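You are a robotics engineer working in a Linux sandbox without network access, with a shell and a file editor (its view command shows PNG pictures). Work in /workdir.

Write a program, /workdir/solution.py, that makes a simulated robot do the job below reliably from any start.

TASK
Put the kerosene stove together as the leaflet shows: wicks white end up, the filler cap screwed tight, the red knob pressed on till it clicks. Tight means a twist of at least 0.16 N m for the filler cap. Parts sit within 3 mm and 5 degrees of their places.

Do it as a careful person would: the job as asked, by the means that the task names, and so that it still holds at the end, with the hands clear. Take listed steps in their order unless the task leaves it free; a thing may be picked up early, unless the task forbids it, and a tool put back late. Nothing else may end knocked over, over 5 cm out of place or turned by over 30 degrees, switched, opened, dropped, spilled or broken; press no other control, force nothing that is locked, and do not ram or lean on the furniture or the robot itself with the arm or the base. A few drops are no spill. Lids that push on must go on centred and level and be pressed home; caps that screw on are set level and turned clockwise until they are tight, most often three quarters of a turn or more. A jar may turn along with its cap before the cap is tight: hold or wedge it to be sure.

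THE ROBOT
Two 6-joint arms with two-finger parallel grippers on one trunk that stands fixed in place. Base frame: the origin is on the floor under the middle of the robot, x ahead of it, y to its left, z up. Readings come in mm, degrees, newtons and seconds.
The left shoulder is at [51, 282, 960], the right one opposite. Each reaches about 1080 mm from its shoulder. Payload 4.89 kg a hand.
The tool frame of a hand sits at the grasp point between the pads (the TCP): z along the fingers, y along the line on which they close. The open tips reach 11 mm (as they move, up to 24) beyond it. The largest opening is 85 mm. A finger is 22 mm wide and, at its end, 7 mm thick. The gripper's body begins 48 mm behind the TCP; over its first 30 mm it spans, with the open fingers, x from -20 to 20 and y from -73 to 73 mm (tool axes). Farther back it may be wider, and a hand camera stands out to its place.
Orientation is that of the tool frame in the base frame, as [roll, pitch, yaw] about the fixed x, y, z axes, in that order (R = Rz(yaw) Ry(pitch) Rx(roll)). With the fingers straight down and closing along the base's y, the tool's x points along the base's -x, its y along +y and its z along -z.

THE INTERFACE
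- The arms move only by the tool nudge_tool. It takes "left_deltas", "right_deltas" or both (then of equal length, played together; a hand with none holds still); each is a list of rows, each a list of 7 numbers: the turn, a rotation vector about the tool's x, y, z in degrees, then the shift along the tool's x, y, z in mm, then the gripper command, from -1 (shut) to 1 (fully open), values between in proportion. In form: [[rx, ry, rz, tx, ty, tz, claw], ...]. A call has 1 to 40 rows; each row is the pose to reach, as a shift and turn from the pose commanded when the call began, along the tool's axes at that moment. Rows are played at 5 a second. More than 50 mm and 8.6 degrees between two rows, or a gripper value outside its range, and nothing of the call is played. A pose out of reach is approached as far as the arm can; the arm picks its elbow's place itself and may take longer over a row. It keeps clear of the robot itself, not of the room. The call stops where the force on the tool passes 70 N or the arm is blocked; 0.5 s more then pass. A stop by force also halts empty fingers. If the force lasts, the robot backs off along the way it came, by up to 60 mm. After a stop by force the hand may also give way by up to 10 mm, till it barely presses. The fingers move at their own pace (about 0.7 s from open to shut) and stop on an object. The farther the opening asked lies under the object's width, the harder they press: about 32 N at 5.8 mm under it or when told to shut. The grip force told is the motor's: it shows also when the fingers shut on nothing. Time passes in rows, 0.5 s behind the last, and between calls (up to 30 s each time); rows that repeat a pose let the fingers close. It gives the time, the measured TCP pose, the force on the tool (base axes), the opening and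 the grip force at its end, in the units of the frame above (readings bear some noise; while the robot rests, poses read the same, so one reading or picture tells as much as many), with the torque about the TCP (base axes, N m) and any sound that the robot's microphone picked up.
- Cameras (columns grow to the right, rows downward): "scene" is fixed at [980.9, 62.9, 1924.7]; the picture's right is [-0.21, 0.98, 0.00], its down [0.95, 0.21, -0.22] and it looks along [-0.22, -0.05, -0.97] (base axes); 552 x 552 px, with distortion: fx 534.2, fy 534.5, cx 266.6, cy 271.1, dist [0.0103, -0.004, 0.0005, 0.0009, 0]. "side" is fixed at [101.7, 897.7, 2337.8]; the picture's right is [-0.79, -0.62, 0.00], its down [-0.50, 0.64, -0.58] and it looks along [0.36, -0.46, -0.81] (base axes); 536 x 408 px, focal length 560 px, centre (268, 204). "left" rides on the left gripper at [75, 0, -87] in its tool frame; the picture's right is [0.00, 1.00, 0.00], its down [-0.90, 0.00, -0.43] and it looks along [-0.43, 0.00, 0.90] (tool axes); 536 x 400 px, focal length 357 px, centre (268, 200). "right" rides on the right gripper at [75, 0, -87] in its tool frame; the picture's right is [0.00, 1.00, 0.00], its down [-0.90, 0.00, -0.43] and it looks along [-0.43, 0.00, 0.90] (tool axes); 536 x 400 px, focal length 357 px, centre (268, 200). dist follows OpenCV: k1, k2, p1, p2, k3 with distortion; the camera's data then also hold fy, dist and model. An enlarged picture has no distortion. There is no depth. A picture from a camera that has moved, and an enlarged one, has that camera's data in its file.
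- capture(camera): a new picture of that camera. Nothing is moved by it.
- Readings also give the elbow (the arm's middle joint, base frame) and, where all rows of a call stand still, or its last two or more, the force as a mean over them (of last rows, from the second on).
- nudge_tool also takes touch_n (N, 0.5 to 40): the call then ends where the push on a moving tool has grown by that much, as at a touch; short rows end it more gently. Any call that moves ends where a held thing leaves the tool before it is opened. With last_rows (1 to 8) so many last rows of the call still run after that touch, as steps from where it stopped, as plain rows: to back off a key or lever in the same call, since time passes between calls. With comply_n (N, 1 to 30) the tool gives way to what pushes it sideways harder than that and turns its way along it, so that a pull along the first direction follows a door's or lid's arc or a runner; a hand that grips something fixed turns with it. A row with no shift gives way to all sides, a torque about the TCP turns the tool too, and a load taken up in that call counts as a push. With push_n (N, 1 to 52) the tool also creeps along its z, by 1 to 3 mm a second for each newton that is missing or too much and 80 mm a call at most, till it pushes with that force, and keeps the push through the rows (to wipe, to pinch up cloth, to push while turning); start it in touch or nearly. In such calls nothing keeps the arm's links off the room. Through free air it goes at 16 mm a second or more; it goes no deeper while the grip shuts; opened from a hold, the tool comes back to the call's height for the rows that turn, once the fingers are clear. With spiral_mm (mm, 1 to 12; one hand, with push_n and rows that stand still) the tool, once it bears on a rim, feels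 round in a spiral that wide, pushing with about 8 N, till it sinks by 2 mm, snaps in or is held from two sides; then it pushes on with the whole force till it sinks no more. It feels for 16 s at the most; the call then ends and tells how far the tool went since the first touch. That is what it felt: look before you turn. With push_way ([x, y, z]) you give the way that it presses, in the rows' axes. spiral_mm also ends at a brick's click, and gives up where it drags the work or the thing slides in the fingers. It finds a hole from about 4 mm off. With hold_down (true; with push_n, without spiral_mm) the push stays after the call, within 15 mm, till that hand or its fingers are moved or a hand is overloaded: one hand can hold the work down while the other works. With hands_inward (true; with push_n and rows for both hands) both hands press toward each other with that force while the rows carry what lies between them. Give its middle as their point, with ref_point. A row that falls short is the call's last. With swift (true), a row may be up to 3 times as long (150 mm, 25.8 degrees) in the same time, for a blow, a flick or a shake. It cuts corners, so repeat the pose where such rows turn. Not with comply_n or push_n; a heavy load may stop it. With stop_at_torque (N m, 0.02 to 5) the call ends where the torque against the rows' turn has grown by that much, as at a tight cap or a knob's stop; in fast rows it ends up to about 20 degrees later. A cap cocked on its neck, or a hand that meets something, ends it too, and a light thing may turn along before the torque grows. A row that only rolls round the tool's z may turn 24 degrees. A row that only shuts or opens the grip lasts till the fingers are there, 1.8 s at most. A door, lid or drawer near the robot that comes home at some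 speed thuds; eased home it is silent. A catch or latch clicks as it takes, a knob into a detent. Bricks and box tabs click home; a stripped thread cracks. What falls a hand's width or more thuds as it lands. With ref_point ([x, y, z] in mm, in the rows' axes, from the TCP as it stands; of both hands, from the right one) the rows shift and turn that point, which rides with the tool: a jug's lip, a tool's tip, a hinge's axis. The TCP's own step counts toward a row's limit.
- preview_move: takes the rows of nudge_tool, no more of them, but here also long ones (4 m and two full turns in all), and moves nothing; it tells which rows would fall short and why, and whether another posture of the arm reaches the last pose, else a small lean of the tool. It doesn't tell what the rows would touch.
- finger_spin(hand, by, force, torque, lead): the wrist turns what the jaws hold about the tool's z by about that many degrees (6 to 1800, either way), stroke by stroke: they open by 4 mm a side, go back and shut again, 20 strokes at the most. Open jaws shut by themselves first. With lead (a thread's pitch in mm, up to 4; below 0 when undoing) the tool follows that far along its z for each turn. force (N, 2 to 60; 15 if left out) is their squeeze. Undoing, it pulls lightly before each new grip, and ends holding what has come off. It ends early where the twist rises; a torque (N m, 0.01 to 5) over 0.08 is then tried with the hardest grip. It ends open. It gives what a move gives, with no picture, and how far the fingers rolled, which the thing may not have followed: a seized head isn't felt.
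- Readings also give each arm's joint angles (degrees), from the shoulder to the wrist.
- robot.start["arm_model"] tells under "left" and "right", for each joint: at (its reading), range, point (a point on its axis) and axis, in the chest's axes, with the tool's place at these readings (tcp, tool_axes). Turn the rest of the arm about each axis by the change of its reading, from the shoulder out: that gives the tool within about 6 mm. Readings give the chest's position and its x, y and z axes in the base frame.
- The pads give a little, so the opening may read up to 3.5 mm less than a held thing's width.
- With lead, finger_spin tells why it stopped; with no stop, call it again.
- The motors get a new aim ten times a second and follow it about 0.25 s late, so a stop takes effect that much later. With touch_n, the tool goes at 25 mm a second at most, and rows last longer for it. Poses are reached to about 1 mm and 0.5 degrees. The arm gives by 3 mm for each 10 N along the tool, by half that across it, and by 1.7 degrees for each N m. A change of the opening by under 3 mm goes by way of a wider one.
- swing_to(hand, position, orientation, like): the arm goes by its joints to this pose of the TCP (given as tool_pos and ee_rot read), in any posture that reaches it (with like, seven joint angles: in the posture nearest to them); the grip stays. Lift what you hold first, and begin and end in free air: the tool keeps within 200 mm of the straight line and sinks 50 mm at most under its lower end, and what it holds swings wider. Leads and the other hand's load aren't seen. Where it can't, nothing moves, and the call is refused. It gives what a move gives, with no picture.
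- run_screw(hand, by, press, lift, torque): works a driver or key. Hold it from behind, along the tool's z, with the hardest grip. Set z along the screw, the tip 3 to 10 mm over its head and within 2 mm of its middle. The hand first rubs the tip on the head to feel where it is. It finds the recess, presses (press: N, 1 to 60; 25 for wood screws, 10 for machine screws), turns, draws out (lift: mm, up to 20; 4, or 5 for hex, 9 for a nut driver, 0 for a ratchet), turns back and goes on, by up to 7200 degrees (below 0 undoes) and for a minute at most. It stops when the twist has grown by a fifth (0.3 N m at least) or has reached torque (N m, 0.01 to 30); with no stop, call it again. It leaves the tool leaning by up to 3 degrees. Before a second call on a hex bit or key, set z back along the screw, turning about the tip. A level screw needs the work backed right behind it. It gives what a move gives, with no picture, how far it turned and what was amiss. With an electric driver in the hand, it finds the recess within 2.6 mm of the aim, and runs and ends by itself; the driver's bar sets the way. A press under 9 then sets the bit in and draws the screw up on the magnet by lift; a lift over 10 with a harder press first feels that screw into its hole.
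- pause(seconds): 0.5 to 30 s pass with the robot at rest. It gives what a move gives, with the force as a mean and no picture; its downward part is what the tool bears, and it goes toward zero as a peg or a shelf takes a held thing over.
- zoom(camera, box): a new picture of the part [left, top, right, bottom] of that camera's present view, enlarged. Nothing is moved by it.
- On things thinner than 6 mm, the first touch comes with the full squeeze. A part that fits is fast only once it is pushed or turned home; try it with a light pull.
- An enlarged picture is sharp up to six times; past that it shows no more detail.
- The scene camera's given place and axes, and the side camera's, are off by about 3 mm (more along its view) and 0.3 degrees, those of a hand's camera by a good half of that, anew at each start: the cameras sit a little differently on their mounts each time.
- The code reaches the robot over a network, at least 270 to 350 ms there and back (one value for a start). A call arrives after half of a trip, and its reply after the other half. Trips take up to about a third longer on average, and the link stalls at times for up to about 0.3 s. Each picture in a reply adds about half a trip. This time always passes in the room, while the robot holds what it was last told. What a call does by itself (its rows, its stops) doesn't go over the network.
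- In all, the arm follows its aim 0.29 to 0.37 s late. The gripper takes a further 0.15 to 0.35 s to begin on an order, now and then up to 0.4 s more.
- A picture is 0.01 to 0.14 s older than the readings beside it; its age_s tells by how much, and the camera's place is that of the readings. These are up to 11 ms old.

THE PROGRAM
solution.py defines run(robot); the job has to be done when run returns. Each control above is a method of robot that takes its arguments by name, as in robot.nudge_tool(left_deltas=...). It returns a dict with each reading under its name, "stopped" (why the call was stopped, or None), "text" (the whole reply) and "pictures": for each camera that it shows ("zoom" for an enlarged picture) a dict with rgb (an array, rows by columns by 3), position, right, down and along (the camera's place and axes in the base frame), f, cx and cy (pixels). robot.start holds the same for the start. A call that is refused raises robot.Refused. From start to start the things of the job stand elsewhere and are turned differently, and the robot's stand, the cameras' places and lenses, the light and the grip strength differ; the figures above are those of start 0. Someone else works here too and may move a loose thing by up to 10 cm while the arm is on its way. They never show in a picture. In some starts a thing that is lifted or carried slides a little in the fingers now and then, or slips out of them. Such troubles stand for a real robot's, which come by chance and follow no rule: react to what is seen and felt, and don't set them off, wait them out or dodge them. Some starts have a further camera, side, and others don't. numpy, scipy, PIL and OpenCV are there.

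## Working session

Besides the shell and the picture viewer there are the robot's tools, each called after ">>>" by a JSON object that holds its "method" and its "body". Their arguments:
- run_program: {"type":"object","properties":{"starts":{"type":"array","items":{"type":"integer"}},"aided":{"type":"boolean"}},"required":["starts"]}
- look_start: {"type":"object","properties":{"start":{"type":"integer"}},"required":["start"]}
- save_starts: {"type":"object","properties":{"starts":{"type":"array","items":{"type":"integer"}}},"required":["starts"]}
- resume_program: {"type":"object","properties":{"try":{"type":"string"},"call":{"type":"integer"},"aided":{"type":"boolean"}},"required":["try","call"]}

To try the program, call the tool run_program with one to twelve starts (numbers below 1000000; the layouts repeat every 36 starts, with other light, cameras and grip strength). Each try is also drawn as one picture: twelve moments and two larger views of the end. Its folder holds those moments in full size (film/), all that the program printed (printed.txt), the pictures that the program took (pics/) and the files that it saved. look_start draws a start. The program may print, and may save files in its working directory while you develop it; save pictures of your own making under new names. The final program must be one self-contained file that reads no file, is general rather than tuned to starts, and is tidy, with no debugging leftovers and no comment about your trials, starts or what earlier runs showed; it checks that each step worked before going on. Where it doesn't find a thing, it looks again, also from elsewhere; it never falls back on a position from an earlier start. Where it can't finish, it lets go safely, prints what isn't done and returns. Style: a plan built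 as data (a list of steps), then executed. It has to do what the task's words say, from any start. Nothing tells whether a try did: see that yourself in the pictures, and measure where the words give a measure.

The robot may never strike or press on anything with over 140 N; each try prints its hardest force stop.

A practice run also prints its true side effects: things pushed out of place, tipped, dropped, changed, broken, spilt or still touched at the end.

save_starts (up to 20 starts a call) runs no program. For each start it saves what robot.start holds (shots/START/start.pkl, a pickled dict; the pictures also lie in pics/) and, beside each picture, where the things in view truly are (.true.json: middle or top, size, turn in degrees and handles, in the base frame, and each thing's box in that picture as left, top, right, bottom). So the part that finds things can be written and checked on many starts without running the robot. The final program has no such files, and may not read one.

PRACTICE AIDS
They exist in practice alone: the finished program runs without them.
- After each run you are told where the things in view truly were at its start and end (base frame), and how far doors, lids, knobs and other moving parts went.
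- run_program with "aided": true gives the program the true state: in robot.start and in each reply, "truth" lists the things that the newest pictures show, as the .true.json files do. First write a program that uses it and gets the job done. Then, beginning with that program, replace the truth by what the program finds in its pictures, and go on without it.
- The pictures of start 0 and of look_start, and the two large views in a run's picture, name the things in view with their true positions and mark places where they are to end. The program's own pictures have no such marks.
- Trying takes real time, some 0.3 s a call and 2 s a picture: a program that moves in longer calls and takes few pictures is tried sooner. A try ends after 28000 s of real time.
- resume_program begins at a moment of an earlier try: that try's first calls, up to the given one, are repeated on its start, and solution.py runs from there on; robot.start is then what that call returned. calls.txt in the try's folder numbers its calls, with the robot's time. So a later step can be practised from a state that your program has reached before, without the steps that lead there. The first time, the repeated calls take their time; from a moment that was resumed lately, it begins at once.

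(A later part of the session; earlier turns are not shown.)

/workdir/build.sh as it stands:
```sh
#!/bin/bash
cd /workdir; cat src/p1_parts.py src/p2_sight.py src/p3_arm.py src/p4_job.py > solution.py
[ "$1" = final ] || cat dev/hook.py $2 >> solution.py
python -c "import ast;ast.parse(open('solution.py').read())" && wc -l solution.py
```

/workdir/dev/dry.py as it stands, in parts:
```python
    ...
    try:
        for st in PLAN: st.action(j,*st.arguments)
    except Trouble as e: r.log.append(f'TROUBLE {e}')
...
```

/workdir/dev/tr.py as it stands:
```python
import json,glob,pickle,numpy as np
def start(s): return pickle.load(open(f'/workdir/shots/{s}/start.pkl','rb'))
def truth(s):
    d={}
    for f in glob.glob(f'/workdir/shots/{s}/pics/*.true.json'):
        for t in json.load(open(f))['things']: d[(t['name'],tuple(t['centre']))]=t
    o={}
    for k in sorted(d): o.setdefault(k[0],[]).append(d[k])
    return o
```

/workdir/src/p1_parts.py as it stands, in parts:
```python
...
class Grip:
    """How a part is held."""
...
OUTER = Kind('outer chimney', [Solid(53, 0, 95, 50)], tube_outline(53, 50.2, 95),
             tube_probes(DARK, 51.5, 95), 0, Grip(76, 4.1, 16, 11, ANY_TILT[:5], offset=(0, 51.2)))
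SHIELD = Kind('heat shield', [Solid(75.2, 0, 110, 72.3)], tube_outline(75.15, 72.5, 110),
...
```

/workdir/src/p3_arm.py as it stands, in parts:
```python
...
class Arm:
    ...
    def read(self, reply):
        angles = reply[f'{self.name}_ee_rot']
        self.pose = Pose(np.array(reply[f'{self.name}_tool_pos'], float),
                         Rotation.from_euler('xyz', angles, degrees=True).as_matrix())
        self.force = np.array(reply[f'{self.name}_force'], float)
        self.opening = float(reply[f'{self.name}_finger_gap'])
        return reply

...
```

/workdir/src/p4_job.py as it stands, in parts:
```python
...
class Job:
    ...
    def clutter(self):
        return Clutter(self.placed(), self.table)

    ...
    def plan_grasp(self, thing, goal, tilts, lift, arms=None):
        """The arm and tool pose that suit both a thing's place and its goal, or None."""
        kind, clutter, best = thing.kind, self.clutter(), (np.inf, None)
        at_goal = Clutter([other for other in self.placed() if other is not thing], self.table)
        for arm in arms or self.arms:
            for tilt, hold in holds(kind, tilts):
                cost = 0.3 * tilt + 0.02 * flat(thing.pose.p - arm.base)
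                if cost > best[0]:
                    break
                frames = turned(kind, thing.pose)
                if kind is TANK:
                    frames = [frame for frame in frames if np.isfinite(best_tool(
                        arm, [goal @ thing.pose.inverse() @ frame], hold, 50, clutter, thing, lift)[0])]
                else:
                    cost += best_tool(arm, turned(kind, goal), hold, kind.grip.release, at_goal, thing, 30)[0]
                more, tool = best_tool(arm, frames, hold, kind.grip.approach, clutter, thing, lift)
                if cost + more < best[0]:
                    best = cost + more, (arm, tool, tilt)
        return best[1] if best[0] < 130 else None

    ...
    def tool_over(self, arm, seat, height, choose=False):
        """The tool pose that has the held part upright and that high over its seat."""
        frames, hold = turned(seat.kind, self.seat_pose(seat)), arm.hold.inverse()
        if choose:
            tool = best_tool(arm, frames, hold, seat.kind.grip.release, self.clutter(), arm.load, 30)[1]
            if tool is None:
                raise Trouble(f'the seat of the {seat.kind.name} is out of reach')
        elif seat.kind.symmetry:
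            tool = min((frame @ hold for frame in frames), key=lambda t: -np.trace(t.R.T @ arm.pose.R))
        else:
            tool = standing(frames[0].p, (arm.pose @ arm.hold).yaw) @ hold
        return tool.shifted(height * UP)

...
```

```bash
cd /workdir/dev && sed -i 's/for st in PLAN: st.action(j,\*st.arguments)/for st in PLAN: getattr(j,st.action.__name__)(*st.arguments)/' dry.py && python dry.py "range(20)"
```

```text
0 red k:r0/-10>17 fille:l0/-20>-73 tank:l0/-13>-13[815.   1.] inner:r0/-10>17 flame:r0/0>17 outer:r8/-10>17!83 heat :r8/-10>17!13 post:l0/-3>-23 post:l22/7>-23 post:l15/7>-13 post:l0/17>-13 pan s:l0/0>-3 | rows 1724 calls 216 pics 101 spare -11 10s
1 tank:r8/20>40[868. -58.] red k:r0/-10>10 fille:l0/-20>-50 tank:r0/20>20[804. -18.] inner:r8/-10>20 flame:r0/-20>20 outer:r29/-20>20!83 heat :r0/-20>10!13 post:l8/-13>-0 post:l22/-3>-20 post:l0/-3>-10 post:l0/7>-20 pan s:l0/30>20 | rows 1844 calls 226 pics 105 spare -15 11s
2 tank:l8/-17>-17[820.  -6.] red k:r0/-10>23 fille:l0/-40>-67 inner:r0/-10>23 flame:r8/0>23 outer:r29/-20>13!83 heat :r8/-20>13!13 post:l0/0>0 post:l29/-0>-27 post:l8/10>-17 post:l0/10>-17 pan s:l8/9>3 | rows 1789 calls 219 pics 103 spare -11 10s
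3 tank:r8/14>14[808. -10.] red k:r15/-20>24 fille:r0/0>-46 inner:r0/-20>24 flame:r0/0>24 outer:r0/-40>14!83 heat :r8/-10>14!13 post:l0/-6>-16 post:l0/-6>-16 post:l8/4>0 post:l22/4>-26 pan s:l0/9>24 | rows 1837 calls 217 pics 103 spare -18 11s
4 tank:l0/-20>-20[807.  12.] red k:r0/-20>20 fille:l0/-10>-40 inner:r0/-10>20 flame:r0/0>20 outer:r8/-40>20!83 heat :r8/-10>20!13 post:l8/-6>-30 post:l22/-6>-20 post:l0/4>-10 post:l0/4>-20 pan s:l0/24>-60 | rows 1721 calls 214 pics 101 spare -7 11s
5 red k:r0/0>17 fille:l0/-20>-73 tank:l0/-13>-13[771.  72.] inner:r0/-10>27 flame:r0/0>27 outer:r29/-10>27!83 heat :r0/10>17!13 post:l0/3>-23 post:l8/13>-23 post:l0/13>-13 post:l0/13>-13 pan s:l0/18>-3 | rows 1822 calls 222 pics 101 spare -4 11s
6 tank:l8/-20>-20[812.   2.] red k:r0/-50>20 fille:l0/-10>-70 inner:r0/-10>20 flame:r0/10>20 outer:r22/-10>20!83 heat :r8/-10>20!13 post:l0/8>-30 post:l22/8>-20 post:l8/8>-10 post:l0/18>-20 pan s:l0/-3>-0 | rows 1704 calls 213 pics 101 spare -11 11s
7 tank:l0/-16>-16[827.  88.] red k:r0/-10>14 fille:l0/0>-76 tank:l0/-16>-16[779. 104.] inner:r8/0>24 flame:r8/0>24 outer:r15/0>24!83 heat :r0/-20>14!13 post:l0/-6>-16 post:l8/4>-16 post:l0/4>-6 post:l0/14>-6 pan s:l0/21>-6 | rows 1905 calls 235 pics 103 spare -14 10s
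8 tank:l8/-10>30[800.  53.] red k:r0/-10>0 fille:l0/-20>20 inner:r8/0>20 flame:r8/-10>20 outer:r8/-30>20!83 heat :r22/0>20!13 post:l0/14>-20 post:l8/14>-20 post:l15/24>-20 post:l0/24>-10 pan s:l0/-3>-50 | rows 1934 calls 223 pics 103 spare -5 10s
9 red k:r0/-10>20 fille:l0/-10>-70 tank:l0/-10>-10[755. 102.] inner:r0/0>30 flame:r8/0>30 outer:r0/-10>20!83 heat :r8/0>20!13 post:l0/3>-20 post:l0/3>-20 post:l0/13>-10 post:l0/13>-10 pan s:l0/-15>-0 | rows 1721 calls 216 pics 101 spare -17 10s
10 red k:r0/-10>11 fille:l0/-20>-79 tank:r0/21>21[800. -24.] inner:r0/-10>21 flame:r0/0>21 outer:r0/-50>11!83 heat :r0/-30>11!13 post:l0/-10>-29 post:l22/-10>-29 post:l15/0>-19 post:l0/0>-19 pan s:l0/12>-9 | rows 1675 calls 212 pics 101 spare -14 11s
11 tank:l8/-20>-10[901.  49.] red k:r0/-10>20 fille:l0/-20>-60 tank:l8/-20>-20[797.  81.] inner:r8/0>30 flame:l0/-30>-20 outer:r22/0>30!83 heat :r29/-10>20!13 post:l0/-6>0 post:l15/4>-20 post:l0/4>-10 post:l0/14>-10 pan s:l0/-12>10 | rows 1914 calls 232 pics 105 spare -0 11s
12 tank:l8/-14>-14[799.  25.] red k:r0/0>26 fille:l0/-10>-64 inner:r0/-10>26 flame:r0/0>26 outer:r15/0>26!83 heat :r0/0>16!13 post:l0/7>0 post:l22/7>-24 post:l8/17>-14 post:l0/17>-14 pan s:l0/27>6 | rows 1927 calls 228 pics 103 spare -11 10s
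13 tank:r8/17>17[849.  60.] red k:r29/-10>17 fille:r0/20>67 tank:l0/-13>-13[793.  36.] inner:r0/-10>27 flame:r0/0>27 outer:r8/-10>17!83 heat :r15/0>17!13 post:l8/-3>-13 post:l0/-3>-13 post:l0/7>-23 post:l15/7>-23 pan s:l0/15>-3 | rows 1828 calls 228 pics 103 spare -8 10s
14 tank:l15/-20>0[887. -19.] red k:r0/-10>20 fille:l0/-20>-50 tank:r8/20>20[791.  53.] inner:r0/-10>20 flame:r8/0>20 outer:r8/-10>20!83 heat :r22/-10>20!13 post:l0/-3>0 post:l15/7>-20 post:l0/7>-10 post:l0/17>-20 pan s:l0/3>20 | rows 1953 calls 235 pics 105 spare -0 11s
15 tank:l0/-17>33[808.   9.] red k:r0/-10>-17 fille:l0/-10>33 inner:r0/10>23 flame:r0/0>23 outer:r60/-10>-10 outer:r8/0>23!83 heat :r8/-10>13!13 post:l0/7>-27 post:l15/7>-27 post:l15/17>-17 post:l0/17>-17 pan s:l0/21>-37 | rows 1828 calls 228 pics 103 spare -13 11s
16 tank:l8/-13>-13[848.  40.] red k:r0/-10>17 fille:l0/-20>-73 tank:l0/-13>-13[776.  56.] inner:r0/-10>27 flame:r0/-10>27 outer:r60/-10>-10 outer:r8/-10>17!83 heat :r0/-20>17!13 post:l0/0>-23 post:l8/-0>-23 post:l0/10>-13 post:l0/10>-13 pan s:l0/30>-3 | rows 1907 calls 240 pics 105 spare -16 11s
17 tank:l0/-7>-7[737. 164.] red k:r0/10>23 fille:l0/40>-67 inner:r8/0>33 flame:r8/0>33 outer:r8/0>33!83 heat :r15/0>23!13 post:l0/6>0 post:l0/16>-17 post:l0/16>-7 post:l0/16>-7 pan s:l0/0>3 | rows 1902 calls 226 pics 103 spare -2 10s
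18 tank:r15/16>46[911. -20.] red k:r0/-50>16 fille:l0/-20>-34 wick:r22/-9>46!17 inner:r15/-20>16 flame:r22/20>16 outer:r15/-20>16!83 heat :r15/-10>16!13 post:l29/-10>-24 post:r36/40>16 post:l15/0>-14 post:l8/10>-24 pan s:l15/3>-54 | rows 1858 calls 221 pics 101 spare -16 11s
19 red k:r0/-20>17 fille:l0/-20>-73 inner:r8/0>27 flame:r8/10>27 outer:r29/-20>17!83 heat :r50/0>0 heat :r0/-20>7!13 post:l0/-10>-23 post:l22/0>-23 post:l8/0>-13 post:l0/10>-13 pan s:l0/9>-3 | rows 1787 calls 220 pics 101 spare -9 9s
```

```bash
cd /workdir && python - <<'E'
s=open('src/p4_job.py').read()
s=s.replace("kind.grip.release, at_goal, thing, 30)","kind.grip.release, at_goal, thing, 110)").replace("self.clutter(), arm.load, 30)","self.clutter(), arm.load, 110)")
open('src/p4_job.py','w').write(s)
s=open('src/p1_parts.py').read()
s=s.replace("Grip(76, 4.1, 16, 11,","Grip(78, 4.1, 16, 10,")
open('src/p1_parts.py','w').write(s)
E
./build.sh
```

```text
1339 solution.py
```

>>> {"method": "run_program", "body": {"starts": [0]}}

```text
start 0: the program ran to its end; ended at 42 s after 16 calls; force stops 0; side effects: none; picture: runs/014_start0/film.png
truly, at the start (base frame, mm): stove tank middle [841.0, 45.0, 794.0], turned -93.0 degrees; wick middle [658.0, -181.0, 766.0], turned -93.0 degrees; wick middle [657.0, -217.0, 766.0], turned -93.0 degrees; wick middle [655.0, -253.0, 766.0], turned -93.0 degrees; wick middle [653.0, -288.0, 766.0], turned -93.0 degrees; wick middle [696.0, -182.0, 766.0], turned -93.0 degrees; wick middle [695.0, -218.0, 766.0], turned -93.0 degrees; wick middle [693.0, -254.0, 766.0], turned -93.0 degrees; wick middle [691.0, -290.0, 766.0], turned -93.0 degrees; inner chimney middle [788.0, -356.0, 777.0], turned 46.0 degrees; outer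 chimney middle [955.0, -352.0, 787.0], turned -153.0 degrees; heat shield middle [948.0, -183.0, 795.0], turned -88.0 degrees; flame spreader middle [784.0, -260.0, 753.0], turned -93.0 degrees; stove post middle [674.0, 434.0, 818.0], turned -93.0 degrees; stove post middle [672.0, 388.0, 818.0], turned -93.0 degrees; stove post middle [670.0, 342.0, 818.0], turned -93.0 degrees
truly, at the end (base frame, mm): stove tank middle [841.0, 45.0, 794.0], turned -93.0 degrees; wick middle [658.0, -181.0, 766.0], turned -93.0 degrees; wick middle [657.0, -217.0, 766.0], turned -93.0 degrees; wick middle [655.0, -253.0, 766.0], turned -93.0 degrees; wick middle [653.0, -288.0, 766.0], turned -93.0 degrees; wick middle [696.0, -182.0, 766.0], turned -93.0 degrees; wick middle [695.0, -218.0, 766.0], turned -93.0 degrees; wick middle [693.0, -254.0, 766.0], turned -93.0 degrees; wick middle [691.0, -290.0, 766.0], turned -93.0 degrees; inner chimney middle [788.0, -356.0, 777.0], turned 46.0 degrees; outer chimney middle [955.0, -352.0, 787.0], turned -153.0 degrees; heat shield middle [948.0, -183.0, 795.0], turned -88.0 degrees; flame spreader middle [784.0, -260.0, 753.0], turned -93.0 degrees; stove post middle [674.0, 434.0, 818.0], turned -93.0 degrees; stove post middle [672.0, 388.0, 818.0], turned -93.0 degrees; stove post middle [670.0, 342.0, 818.0], turned -93.0 degrees
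== find the parts (0s real)
   .l t2 rows 7 [ 400.9  329.3 1039.1] e[ 0.9 -0.7 -0.9] F[ 0.3  0.8 -0.3] gap 85.4  
   .r t4 rows 5 [ 400.8 -330.4 1041.5] e[ 0.8 -0.4  1.5] F[0.1 0.2 0.3] gap 85.2  
== bring the tank within reach (8s real)
   .l t14 rows 13 [ 805.4   66.2 1024.6] e[-0.9  0.3  0.8] F[-0.2 -0.9 -0.5] gap 85.4  
   see tank [1] 0.92 [841.8 44.6 740.0 lean 0.0 yaw 176.7]
   .l t20 rows 9 [838.4  62.4 946.5] e[ 0.9  0.8 -0.5] F[-0.4 -1.   0.3] gap 85.4  
   see tank [2] 0.84 [840.9 44.4 740.0 lean 0.0 yaw 176.7]
   .l t24 rows 10 [799.7  64.4 916.4] e[ 0.   0.2 -0.5] F[-0.5 -0.3  0.1] gap 85.4  
   see tank [3] 0.81 [841.4 44.6 740.0 lean 0.0 yaw 176.8]
   .l t28 rows 10 [824.5  37.8 947.3] e[-0.9  0.4  0.3] F[-0.2  0.  -0.7] gap 85.4  
   see tank [4] 0.88 [841.9 45.2 740.0 lean 0.0 yaw 176.7]
   .l t33 rows 14 [ 706.   280.4 1092.7] e[ 0.8 -1.6 -0.3] F[ 0.5  0.3 -0.3] gap 85.4  
   see tank [5] 0.85 [841.5 44.4 740.0 lean 0.0 yaw 176.7]
   see tank [1] 0.93 [841.0 45.3 739.1 lean 0.0 yaw 176.6]
   see tank [2] 0.87 [841.0 45.3 739.1 lean 0.0 yaw 176.6]
   see tank [3] 0.84 [841.0 45.3 739.1 lean 0.0 yaw 176.6]
   see tank [4] 0.91 [841.0 45.3 739.1 lean 0.0 yaw 176.6]
   see tank [5] 0.84 [841.0 45.3 739.1 lean 0.0 yaw 176.6]
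  CAL left [ 1.  -1.   0.5] [ 0.9 -0.8 -0.2] [0.06, -0.11, 0.03] [841.0 45.3 739.1 lean 0.0 yaw 176.6] scene [14.2 -2.6  0. ]
== calibrate the hand cameras (22s real)
   .l t37 rows 12 [ 399.5  330.1 1039.4] e[-0.5  0.1 -0.6] F[1.  0.  0.5] gap 85.4  
   .r t41 rows 14 [ 781.2    9.6 1018. ] e[0.3 0.1 0.6] F[-0.1 -0.7 -0.9] gap 85.2  
   see tank [6] 0.43 [839.8 45.1 739.1 lean 0.0 yaw 176.6]
Not done: calibrate the hand cameras (the tank is not where it was).
END 33s real, 7 pictures, 9 moves
```

```bash
cd /workdir; ls; wc -l src/* dev/*.py
```

```text
build.sh
dev
mont.py
pics
runs
shots
show_truth.py
solution.py
src
start0
  324 src/p1_parts.py
  240 src/p2_sight.py
  229 src/p3_arm.py
  487 src/p4_job.py
   17 dev/c1.py
   17 dev/c2.py
   56 dev/dry.py
    8 dev/e1.py
   42 dev/e2.py
   31 dev/e3.py
   26 dev/e4.py
   29 dev/e5.py
   22 dev/e6.py
   37 dev/e7.py
   18 dev/e8.py
   59 dev/hook.py
    8 dev/lm.py
   18 dev/m1.py
   20 dev/m2.py
   20 dev/m3.py
   22 dev/m4.py
   38 dev/m5.py
   63 dev/meas.py
   18 dev/t1.py
    9 dev/tr.py
   32 dev/x0.py
   48 dev/x1.py
 1938 total
```

```bash
cd /workdir; cat src/p1_parts.py
```

```text
"""Puts the kerosene stove together in the order of its leaflet.

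The fixed camera shows roughly where the parts are. The hand cameras, calibrated on the stove
itself, measure each part before it is gripped, in the hand, and again on its seat.
Lengths are in mm, angles in degrees, forces in N.
"""
from dataclasses import dataclass, field
from functools import lru_cache
from typing import Callable

import cv2
import numpy as np
from scipy.ndimage import map_coordinates
from scipy.optimize import least_squares
from scipy.spatial.transform import Rotation

UP = np.array([0.0, 0.0, 1.0])
USUAL_TABLE_HEIGHT = 740.0


class Trouble(Exception):
    """A step did not go as planned; it may be tried again."""


# ------------------------------------------------------------------------------------ geometry

def rotation(vector):
    return Rotation.from_rotvec(vector, degrees=True).as_matrix()


def rotation_vector(matrix):
    return Rotation.from_matrix(matrix).as_rotvec(degrees=True)


def polar(radius, angle, z=0.0):
    angle = np.radians(angle)
    return np.stack(np.broadcast_arrays(radius * np.cos(angle), radius * np.sin(angle), z), -1)


def bearing(vector):
    return float(np.degrees(np.arctan2(vector[1], vector[0])))


def wrap(angle):
    return (angle + 180.0) % 360.0 - 180.0


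def flat(vector):
    """Length of a vector as seen from above."""
    return np.hypot(vector[..., 0], vector[..., 1])


def unit(vector):
    return vector / np.maximum(np.linalg.norm(vector, axis=-1, keepdims=True), 1e-9)


@dataclass(frozen=True)
class Pose:
    p: np.ndarray
    R: np.ndarray = field(default_factory=lambda: np.eye(3))

    def __call__(self, points):
        return self.p + np.asarray(points, float) @ self.R.T

    def __matmul__(self, other):
        return Pose(self(other.p), self.R @ other.R)

    def inverse(self):
        return Pose(-self.p @ self.R, self.R.T)

    def shifted(self, by):
        return Pose(self.p + by, self.R)

    def towards(self, other, share):
        swing = rotation(share * rotation_vector(self.R.T @ other.R))
        return Pose(self.p + share * (other.p - self.p), self.R @ swing)

    @property
    def yaw(self):
        return bearing(self.R[:, 0])

    @property
    def lean(self):
        return float(np.degrees(np.arccos(np.clip(self.R[2, 2], -1, 1))))


def standing(place, yaw=0.0):
    return Pose(np.array(place, float), rotation(yaw * UP))


# ------------------------------------------------------------------------------ the parts' shapes
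# Each part has its own frame: the origin in the middle of its foot, z along its axis.

ORIGIN = np.zeros(3)
SPINDLE = polar(101.0, 0.0)
NECK = polar(101.0, -90.0)
SOCKETS = polar(102.0, 45.0 + 90.0 * np.arange(4))
WICK_HOLES = polar(39.0, 22.5 + 45.0 * np.arange(8))
WICK_STORE = [np.array([x, y, 5.0]) for y in (-19, 19) for x in (-54, -18, 18, 54)]
POST_STORE = [np.array([x, 0.0, 5.0]) for x in (-69, -23, 23, 69)]


@dataclass(frozen=True)
class Solid:
    """An upright prism: all that lies between two radii from the line a-b."""
    outer: float
    bottom: float
    top: float
    inner: float = 0.0
    a: np.ndarray = field(default_factory=ORIGIN.copy)
    b: np.ndarray = None

    def ends(self):
        return np.array([self.a, self.a if self.b is None else self.b])

    def points(self):
        rims = [polar(self.outer, np.arange(0, 360, 15.0), z) for z in (self.bottom, self.top)]
        return np.vstack([rim + end for rim in rims for end in self.ends()])

    def beside(self, points, pose, hollow=True):
        """How far points lie to the side of it, as seen from above."""
        a, b = pose(self.ends() + [[0, 0, self.bottom], [0, 0, self.top]])[:, :2]
        share = np.clip((points[..., :2] - a) @ (b - a) / max((b - a) @ (b - a), 1e-6), 0, 1)
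        radius = flat(points[..., :2] - a - share[..., None] * (b - a))
        if hollow and self.inner and pose.lean < 10:
            return np.maximum(radius - self.outer, self.inner - radius)
        return radius - self.outer

    def summit(self, pose):
        return pose(self.points())[:, 2].max()


def arc(eye, radius, z, side, span, centre=ORIGIN):
    """Part of a level circle, on the side near to the eye (1) or far from it (-1)."""
    count = int(np.clip(np.radians(span) * radius / 1.2, 8, 36))
    return centre + polar(radius, bearing(side * (eye - centre)) + np.linspace(-span, span, count), z)


def circle(radius, z, centre=ORIGIN):
    return centre + polar(radius, np.linspace(0, 360, int(np.clip(3 * radius, 14, 64)), False), z)


def line(a, b, count=12):
    return np.linspace(a, b, count)


def flanks(eye, radius, bottom, top, centre=ORIGIN, count=12):
    """The two straight edges that an upright cylinder shows to the eye."""
    spread = np.degrees(np.arccos(min(radius / max(flat(eye - centre), 1e-6), 1.0)))
    feet = centre + polar(radius, bearing(eye - centre) + np.array([-spread, spread]))
    return [line(foot + bottom * UP, foot + top * UP, count) for foot in feet]


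def tank_outline(eye):
    return ([circle(4.29, 100.3, hole) for hole in WICK_HOLES] + [circle(49.25, 100.3)]
            + [circle(6.16, 105.0, socket) for socket in SOCKETS]
            + [arc(eye, 10.0, 104.6, -1, 80, socket) for socket in SOCKETS]
            + [arc(eye, 71.5, 83.0, -1, 80), arc(eye, 71.5, 75.0, 1, 70)])


def knob_outline(eye):
    return [arc(eye, 12.3, 17.2, -1, 80), arc(eye, 11.5, 18.0, 1, 60), arc(eye, 12.6, 0.3, 1, 65),
            *flanks(eye, 12.8, 3, 12, count=6)]


def cap_outline(eye):
    return [arc(eye, 13.6, 15.2, -1, 80), arc(eye, 12.8, 16.0, 1, 60), arc(eye, 14.1, 0.3, 1, 65),
            *flanks(eye, 14.2, 3, 11, count=6)]


def wick_outline(eye):
    return [arc(eye, 2.8, 42.0, -1, 65), arc(eye, 4.0, 30.0, 1, 60), arc(eye, 3.4, 0.0, 1, 55),
            *flanks(eye, 4.0, 3, 28), *flanks(eye, 3.8, 32, 39, count=5)]


def post_outline(eye):
    return [arc(eye, 6.0, 135.5, 1, 75), arc(eye, 3.7, 136.0, 1, 60), arc(eye, 5.2, 0.0, 1, 55),
            *flanks(eye, 6.0, 3, 132, count=24)]


def spreader_outline(eye):
    return [arc(eye, 31.0, 11.0, -1, 85), arc(eye, 31.0, 8.2, 1, 80), arc(eye, 6.5, 11.0, 1, 65),
            arc(eye, 6.0, 26.5, -1, 65)]


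def tube_outline(outer, inner, height):
    def outline(eye):
        return [arc(eye, outer, height - 0.6, -1, 85), arc(eye, inner, height - 0.4, 1, 80),
                arc(eye, outer - 0.6, 0.0, 1, 60), *flanks(eye, outer - 0.6, 6, height - 8)]
    return outline


def ring_outline(eye):
    curves = [arc(eye, 118.0, 4.7, -1, 85), arc(eye, 118.0, 0.0, 1, 85), arc(eye, 84.0, 4.7, 1, 85),
              arc(eye, 84.0, 0.0, -1, 85)]
    for hole, angle in zip(SOCKETS, range(0, 360, 90)):
        along, across = polar(1.0, angle), polar(2.5, angle + 90)
        across = across * np.sign(across @ eye)
        curves += [arc(eye, 4.5, 4.7, 1, 80, hole),
                   line(60 * along - across + 21.5 * UP, 78 * along - across + 21.5 * UP, 6),
                   line(60 * along + across + 4.7 * UP, 78 * along + across + 4.7 * UP, 6)]
    return curves


def block_outline(length, width, height):
    def outline(eye):
        corners = np.array([[1, 1], [-1, 1], [-1, -1], [1, -1], [1, 1]]) * [length / 2, width / 2]
        curves = []
        for a, b in zip(corners, corners[1:]):
            z = 0.0 if (eye[:2] - a) @ (a + b) > 0 else height
            curves.append(line([*(0.9 * a + 0.1 * b), z], [*(0.1 * a + 0.9 * b), z], 16))
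        return curves
    return outline


# Tints are weights on the logarithms of red, green and blue; a part stands out from the table by 1.
GREEN, RED, BRASS = np.array([-4, 4, 0]), np.array([1.6, -1.6, 0]), np.array([0, 1.8, -1.8])
WOOD, DARK, SLATE = np.array([3, 0, -3]), np.full(3, -0.7), np.array([0, -6, 6])


def probes(tint, radius, z, beside, heights, count=20):
    """Points on a circle that bear the tint, each with points beside it that show the table."""
    return [(tint, polar(radius, angle, z), [polar(beside, angle, height) for height in heights])
            for angle in np.linspace(0, 360, count, False) + 9]


def tube_probes(tint, radius, height):
    return (probes(tint, radius, height / 2, radius + 5, (0, height), 28)
            + probes(tint, radius, height / 2, radius - 6, (0, height), 10))


def block_probes(length, width, height):
    edge = [(u, v) for u in np.linspace(-1, 1, 6) for v in (-1, 1)]
    edge += [(u, v) for u in (-1, 1) for v in (-0.6, 0, 0.6)]
    return [(WOOD, np.array([u * (length / 2 - 4), v * (width / 2 - 4), height]),
             [np.array([u * (length / 2 + 5), v * (width / 2 + 5), z]) for z in (0, height)])
            for u, v in edge]


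@dataclass(frozen=True)
class Grip:
    """How a part is held."""
    tips: float             # height of the finger tips over its foot
    width: float            # opening while it is held
    approach: float         # opening on the way to it
    release: float          # opening that lets it go
    tilts: tuple            # leans of the tool that may be used
    floor: float = -np.inf  # height over its foot that the corners of the tips must clear
    offset: tuple = (0, 0)  # place of the pinch, along the tool's heading and to its left


@dataclass(frozen=True, eq=False)
class Kind:
    name: str
    solids: list
    outline: Callable
    probes: list = ()
    symmetry: float = 0.0   # turn after which it looks the same; 0 for round things
    grip: Grip = None

    @property
    def radius(self):
        return max(solid.outer + flat(solid.ends()).max() for solid in self.solids)

    @property
    def height(self):
        return max(solid.top for solid in self.solids)

    def points(self):
        return np.vstack([solid.points() for solid in self.solids])


ANY_TILT = (0, 8, 15, 22, 29, 36, 43, 50)
STEEP_TILTS = (22, 29, 36, 43, 50, 55, 60)
TANK = Kind('tank',
            [Solid(124, 0, 76), Solid(72, 76, 86), Solid(49.5, 86, 100), Solid(24.5, 100, 108),
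             Solid(8, 76, 94, a=SPINDLE), Solid(12, 76, 90, a=NECK),
             *(Solid(10, 76, 105, a=socket) for socket in SOCKETS)],
            tank_outline,
            probes(GREEN, 115, 75, 130, (0, 75)) + probes(GREEN, 80, 75, 64, (85,))
            + [(BRASS, NECK + polar(4, a, 89), [NECK + polar(19, a, 76)]) for a in range(0, 360, 45)],
            360, Grip(101, 48.1, 70, 66, ANY_TILT[:4], floor=100))
KNOB = Kind('red knob', [Solid(13, 0, 18)], knob_outline, probes(RED, 8, 15, 19, (0, 18), 12),
            0, Grip(5, 26.9, 45, 42, ANY_TILT[:5], floor=0.5))
CAP = Kind('filler cap', [Solid(14.4, 0, 16)], cap_outline, probes(BRASS, 9, 13, 20, (0, 16), 12),
           0, Grip(4, 28.6, 47, 44, (0,), floor=0.5))
WICK = Kind('wick', [Solid(4, 0, 42)], wick_outline, grip=Grip(28, 8.0, 22, 17, ANY_TILT[:6]))
POST = Kind('post', [Solid(6, 0, 146)], post_outline, grip=Grip(119, 11.4, 28, 24, ANY_TILT[:6]))
INNER = Kind('inner chimney', [Solid(28, 0, 75, 25)], tube_outline(28, 25.2, 75),
             tube_probes(DARK, 26.5, 75), 0, Grip(55, 55.2, 75, 70, ANY_TILT[:7]))
SPREADER = Kind('flame spreader', [Solid(31, 0, 11), Solid(6.5, 11, 27)], spreader_outline,
                probes(DARK, 26, 11, 36, (11,), 14) + probes(SLATE, 18, 11, 38, (11,), 14),
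                0, Grip(14, 13.2, 32, 28, ANY_TILT[:5], floor=11.5))
OUTER = Kind('outer chimney', [Solid(53, 0, 95, 50)], tube_outline(53, 50.2, 95),
             tube_probes(DARK, 51.5, 95), 0, Grip(78, 4.1, 16, 10, ANY_TILT[:5], offset=(0, 51.2)))
SHIELD = Kind('heat shield', [Solid(75.2, 0, 110, 72.3)], tube_outline(75.15, 72.5, 110),
              tube_probes(GREEN, 74, 110), 0, Grip(91, 3.6, 16, 11, ANY_TILT[:5], offset=(0, 73.6)))
RING = Kind('pan support',
            [Solid(118, 0, 4.7, 84),
             *(Solid(2.5, 4.7, 21.5, a=polar(54, a), b=polar(116, a)) for a in range(0, 360, 90))],
            ring_outline,
            probes(DARK, 113, 5, 123, (0,)) + probes(SLATE, 92, 5, 76, (0,))
            + [(DARK, polar(r, a, 14), [polar(r, a + 14, 0), polar(r, a - 14, 0)])
               for a in range(0, 360, 90) for r in (60, 68, 76)],
            90, Grip(5, 6.0, 24, 20, ANY_TILT[:4], floor=0.5, offset=(-64, 0)))
WICK_BLOCK = Kind('wick block', [Solid(40, 0, 16, a=polar(-46, 0), b=polar(46, 0))],
                  block_outline(146, 76, 16), block_probes(146, 76, 16), 180)
POST_BLOCK = Kind('post block', [Solid(32, 0, 30, a=polar(-74, 0), b=polar(74, 0))],
                  block_outline(194, 60, 30), block_probes(194, 60, 30), 180)


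@dataclass(eq=False)
class Thing:
    kind: Kind
    pose: Pose = None
    on: 'Thing' = None      # what it stands in or is fitted to, if not the table

    def room(self, points):
        """How far points lie from its footprint."""
        return self.kind.solids[0].beside(points, self.pose, hollow=False)

    def bodies(self):
        return [self.pose(solid.points()) for solid in self.kind.solids]
```

```bash
cd /workdir; cat src/p2_sight.py
```

```text
# ------------------------------------------------------------------------------------- pictures

class View:
    """One picture and the camera that took it."""

    def __init__(self, picture, arm=None):
        self.rgb, self.arm = picture['rgb'], arm
        u, _, vt = np.linalg.svd(np.array([picture['right'], picture['down'], picture['along']]).T)
        self.told = Pose(np.array(picture['position'], float), u @ vt)
        self.focal = np.array([picture['f'], picture.get('fy', picture['f'])])
        self.centre = np.array([picture['cx'], picture['cy']]) - 0.5
        self.distortion = picture.get('dist')
        self.size = np.array(self.rgb.shape[1::-1])
        self.hidden = np.zeros(self.rgb.shape[:2], np.uint8)
        self.tones = cv2.GaussianBlur(np.sqrt(self.rgb.astype(np.float32) + 4) * 16, (0, 0), 0.7)
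        self.fields = {}

    @property
    def camera(self):
        return self.told.shifted(-self.arm.bias) @ self.arm.mount_error if self.arm else self.told

    def project(self, points, camera=None):
        camera = camera or self.camera
        local = (points - camera.p) @ camera.R
        xy = local[..., :2] / np.maximum(local[..., 2:], 1.0)
        if self.distortion is not None:
            k1, k2, p1, p2, k3 = self.distortion
            x, y = np.moveaxis(np.clip(xy, -1.5, 1.5), -1, 0)
            r2 = x * x + y * y
            gain = 1 + r2 * (k1 + r2 * (k2 + r2 * k3))
            xy = np.stack([x * gain + 2 * p1 * x * y + p2 * (r2 + 2 * x * x),
                           y * gain + p1 * (r2 + 2 * y * y) + 2 * p2 * x * y], -1)
        return self.centre + self.focal * xy

    def scale(self, point):
        """Pixels to the mm at that point."""
        return self.focal[0] / np.linalg.norm(point - self.told.p)

    def at(self, image, pixels):
        spot = np.clip(np.round(pixels).astype(int), 0, self.size - 1)
        return image[spot[..., 1], spot[..., 0]]

    def shows(self, pixels):
        return np.all((pixels > 3) & (pixels < self.size - 4), -1) & (self.at(self.hidden, pixels) == 0)

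    def hide(self, bodies):
        """Marks what these convex bodies cover, and nothing else."""
        self.hidden[:] = 0
        for corners in bodies:
            hull = cv2.convexHull(np.clip(self.project(corners), -9000, 9000).astype(np.int32))
            cv2.fillConvexPoly(self.hidden, hull, 1)
            cv2.polylines(self.hidden, [hull], True, 1, 5)

    def edge_field(self, blur):
        """For each pixel a complex number: twice the angle of its edge, near 1 in size if clear."""
        blur = max(round(2 * blur) / 2, 0.5)
        if blur not in self.fields:
            tones = cv2.GaussianBlur(self.tones, (0, 0), blur)
            gx, gy = (cv2.Sobel(tones, cv2.CV_32F, *order, scale=0.125) for order in ((1, 0), (0, 1)))
            edges = ((gx + 1j * gy) ** 2).sum(-1) / ((gx ** 2 + gy ** 2).sum(-1) + 16 / (1 + blur ** 2))
            edges[[0, -1]] = edges[:, [0, -1]] = 0
            self.fields[blur] = edges
        return np.where(self.hidden, 0, self.fields[blur])

    def nearest_edges(self, pixels, normals, reach):
        """Offsets along the normals to the clearest edges within reach, and which were found."""
        steps = np.arange(-reach - 1, reach + 1.01, 0.25)
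        rays = pixels[:, None] + steps[:, None] * normals[:, None]
        tones = np.stack([map_coordinates(self.tones[..., channel], [rays[..., 1], rays[..., 0]],
                                          order=1, mode='nearest') for channel in range(3)], -1)
        slope, steps = np.linalg.norm(tones[:, 4:] - tones[:, :-4], axis=-1), steps[2:-2]
        peak = (slope[:, 1:-1] >= slope[:, :-2]) & (slope[:, 1:-1] > slope[:, 2:])
        merit = peak * slope[:, 1:-1] * np.exp(-(steps[1:-1] / reach) ** 2)
        best, rows = merit.argmax(1) + 1, np.arange(len(pixels))
        before, top, after = (slope[rows, best + k] for k in (-1, 0, 1))
        offsets = steps[best] + 0.125 * (before - after) / np.minimum(before - 2 * top + after, -1e-6)
        return offsets, (merit.max(1) > 0) & (top > 2.5)


def moved(pose, motion, pivot):
    """The pose after a shift (first three) and a turn about the pivot (last three)."""
    turn = rotation(motion[3:])
    return Pose(pivot + turn @ (pose.p - pivot) + motion[:3], turn @ pose.R)


def lattice(**ranges):
    """All motions on a grid, from (reach, step) for any of x, y, z, rx, ry, rz."""
    axes = [np.arange(-reach, reach + step / 2, step)
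            for reach, step in (ranges.get(name, (0, 1)) for name in ('x', 'y', 'z', 'rx', 'ry', 'rz'))]
    return np.stack(np.meshgrid(*axes, indexing='ij'), -1).reshape(-1, 6)


class Match:
    """Lays the outline of a part over pictures of it. What is lower than the floor is not seen."""

    def __init__(self, kind, views, floor=-np.inf):
        self.kind, self.views, self.floor = kind, views, floor

    def traces(self, pose):
        """For each view: the outline's visible points, their pixels and their normals there."""
        for view in self.views:
            curves = self.kind.outline(pose.inverse()(view.camera.p))
            points = np.vstack(curves)
            ahead = points + 0.1 * unit(np.vstack([np.gradient(curve, axis=0) for curve in curves]))
            pixels = view.project(pose(points))
            normals = unit(view.project(pose(ahead)) - pixels)[:, ::-1] * [1, -1]
            seen = view.shows(pixels) & (pose(points)[:, 2] > self.floor)
            if seen.sum() > 5:
                yield view, points[seen], pixels[seen], normals[seen]

    def scores(self, pose, motions, pivot, tolerance):
        """For each motion, how well the moved outline lies on edges (up to 1)."""
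        turns, total, count = rotation(motions[:, 3:]), np.zeros(len(motions)), 0
        for view, points, _, normals in self.traces(pose):
            places = (pose(points) - pivot) @ turns.transpose(0, 2, 1) + (pivot + motions[:, None, :3])
            edges = view.at(view.edge_field(tolerance * view.scale(pose.p)), view.project(places))
            total += (edges @ (normals @ [1, -1j]) ** 2).real
            count += len(points)
        return total / max(count, 20)

    def search(self, pose, motions, pivot, tolerance):
        return moved(pose, motions[self.scores(pose, motions, pivot, tolerance).argmax()], pivot)

    def sightings(self, pose, reach):
        """The edges found within so many mm of the outline."""
        found = []
        for view, points, pixels, normals in self.traces(pose):
            offsets, good = view.nearest_edges(pixels, normals, max(1.5, reach * view.scale(pose.p)))
            found.append((view, points[good], (pixels + offsets[:, None] * normals)[good], normals[good]))
        return found

    @staticmethod
    def misses(pose, sightings):
        return np.concatenate([np.zeros(0)] + [((view.project(pose(points)) - pixels) * normals).sum(1)
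                                               for view, points, pixels, normals in sightings])

    def refine(self, pose, freedom, pivot, reaches=(2.0, 1.0, 0.6)):
        """Fits the pose; freedom tells how far it may be off in each of the six motions."""
        basis = np.diag(np.array(freedom, float))
        basis = basis[basis.any(1)]
        amounts = np.zeros(len(basis))
        for reach in reaches:
            sightings = self.sightings(moved(pose, amounts @ basis, pivot), reach)
            amounts = least_squares(
                lambda x: np.append(self.misses(moved(pose, x @ basis, pivot), sightings), 0.7 * x),
                amounts, loss='cauchy', f_scale=max(reach, 0.5), max_nfev=15).x
        return moved(pose, amounts @ basis, pivot)

    def support(self, pose):
        """The share of the visible outline that lies on an edge of the right direction."""
        hits = []
        for view, _, pixels, normals in self.traces(pose):
            slack = max(0.8, 0.35 * view.scale(pose.p))
            offsets, good = view.nearest_edges(pixels, normals, 2 * slack)
            edges = view.at(view.edge_field(0.8), pixels + offsets[:, None] * normals)
            aligned = (edges * (normals @ [1, -1j]) ** 2).real > 0.6 * np.abs(edges)
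            hits += list(good & aligned & (np.abs(offsets) < slack))
        return sum(hits) / max(len(hits), 20)


class Survey:
    """The table as a picture shows it from above, for finding things by their tints."""
    STEP, BORDER = 2.0, 70

    def __init__(self, view, table):
        self.view, self.layers = view, {}
        self.logs = np.log(view.rgb.astype(np.float32) + 6)
        self.xs, self.ys = np.arange(420, 1330, self.STEP), np.arange(-860, 800, self.STEP)
        self.grid = np.stack(np.meshgrid(self.xs, self.ys, table, indexing='ij'), -1)[:, :, 0]
        top = self.rectified(0)
        middle = (np.abs(self.grid[..., 0] - 870) < 200) & (np.abs(self.grid[..., 1]) < 480)
        self.colour = np.nanmedian(top[middle], 0)
        self.edge = max(self.near_edge(top[:, np.abs(self.ys - y) < 200]) for y in (-200, 200))

    def rectified(self, z):
        pixels = self.view.project(self.grid + z * UP).astype(np.float32)
        return cv2.remap(self.logs, pixels[..., 0], pixels[..., 1], cv2.INTER_LINEAR,
                         borderValue=(np.nan,) * 3)

    def near_edge(self, strip):
        """Where the dark floor gives way to the table."""
        rise = np.nan_to_num(strip[4:, :, 1] - strip[:-4, :, 1])
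        return self.xs[2:-2][np.median(rise, 1)[self.xs[2:-2] < 800].argmax()]

    def layer(self, tint, z):
        """How strong the tint is at that height, and how much the colour there is the table's."""
        if (tuple(tint), z) not in self.layers:
            logs = np.nan_to_num(self.rectified(z) - self.colour)
            cast = np.hypot(0.6 * (logs[..., 0] - logs[..., 1]), logs[..., 1] - logs[..., 2])
            bare = np.clip(1.7 - cast / 0.1, 0.4, 1) if tint is not GREEN else np.ones_like(cast)
            self.layers[tuple(tint), z] = logs @ tint.astype(np.float32), bare
        return self.layers[tuple(tint), z]

    def tint_scores(self, kind, yaw, cells):
        """How well the probes of a kind stand out from the table, for each of the cells."""
        def shifted(image, offset):
            steps = np.round(turn @ offset / self.STEP).astype(int)
            return image[tuple(slice(c.start + k, c.stop + k, c.step) for c, k in zip(cells, steps))]

        total, turn = 0, rotation(yaw * UP)
        for tint, point, beside in kind.probes:
            own, best = shifted(self.layer(tint, point[2])[0], point), -0.5
            for spot in beside:
                other, bare = (shifted(image, spot) for image in self.layer(tint, spot[2]))
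                best = np.maximum(best, np.minimum(own - other, 1) * bare)
            total = total + best
        return total / len(kind.probes)

    def candidates(self, kind, others, count):
        """The best places for such a thing on the table, clear of the others, with their scores."""
        whole = [slice(self.BORDER, len(axis) - self.BORDER, 2) for axis in (self.xs, self.ys)]
        places = self.grid[tuple(whole)]
        yaws = np.linspace(0, kind.symmetry, 18 if kind.symmetry == 180 else 1, False)
        score = np.max([self.tint_scores(kind, yaw, whole) for yaw in yaws], 0)
        score[places[..., 0] < self.edge] = -1
        for other in others:
            score[other.room(places) < 0.7 * kind.solids[0].outer] = -1
        for _ in range(count):
            cell = np.unravel_index(score.argmax(), score.shape)
            score[flat(places - places[cell]) < 40] = -1
            near = [slice(c.start + 2 * k - 2, c.start + 2 * k + 3) for c, k in zip(whole, cell)]
            yaws = np.arange(0, kind.symmetry or 1, 3.0)
            fine = np.array([self.tint_scores(kind, yaw, near) for yaw in yaws])
            weights = np.exp((fine - fine.max()) / 0.02)
            place = np.average(self.grid[tuple(near)].reshape(-1, 3), 0, weights.sum(0).ravel())
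            yield float(fine.max()), standing(place, yaws[weights.sum((1, 2)).argmax()])

    def find(self, kind, others):
        """The best place and its score. Tubes have little colour, so their outlines count too."""
        if kind not in (INNER, OUTER, SHIELD):
            return next(self.candidates(kind, others, 1))
        match, found = Match(kind, [self.view]), []
        for score, pose in self.candidates(kind, others, 30 if kind is INNER else 8):
            pose = match.search(pose, lattice(x=(32, 2), y=(32, 2)), pose.p, 1.5)
            if all(other.room(pose.p) > 0.7 * kind.radius for other in others):
                found.append((min(score + 0.3, match.scores(pose, lattice(), pose.p, 1.5)[0]), pose))
        score, pose = max(found, key=lambda entry: entry[0], default=(0.0, None))
        return score, pose and match.refine(pose, (3, 3, 0, 0, 0, 0), pose.p, (3, 2))
```

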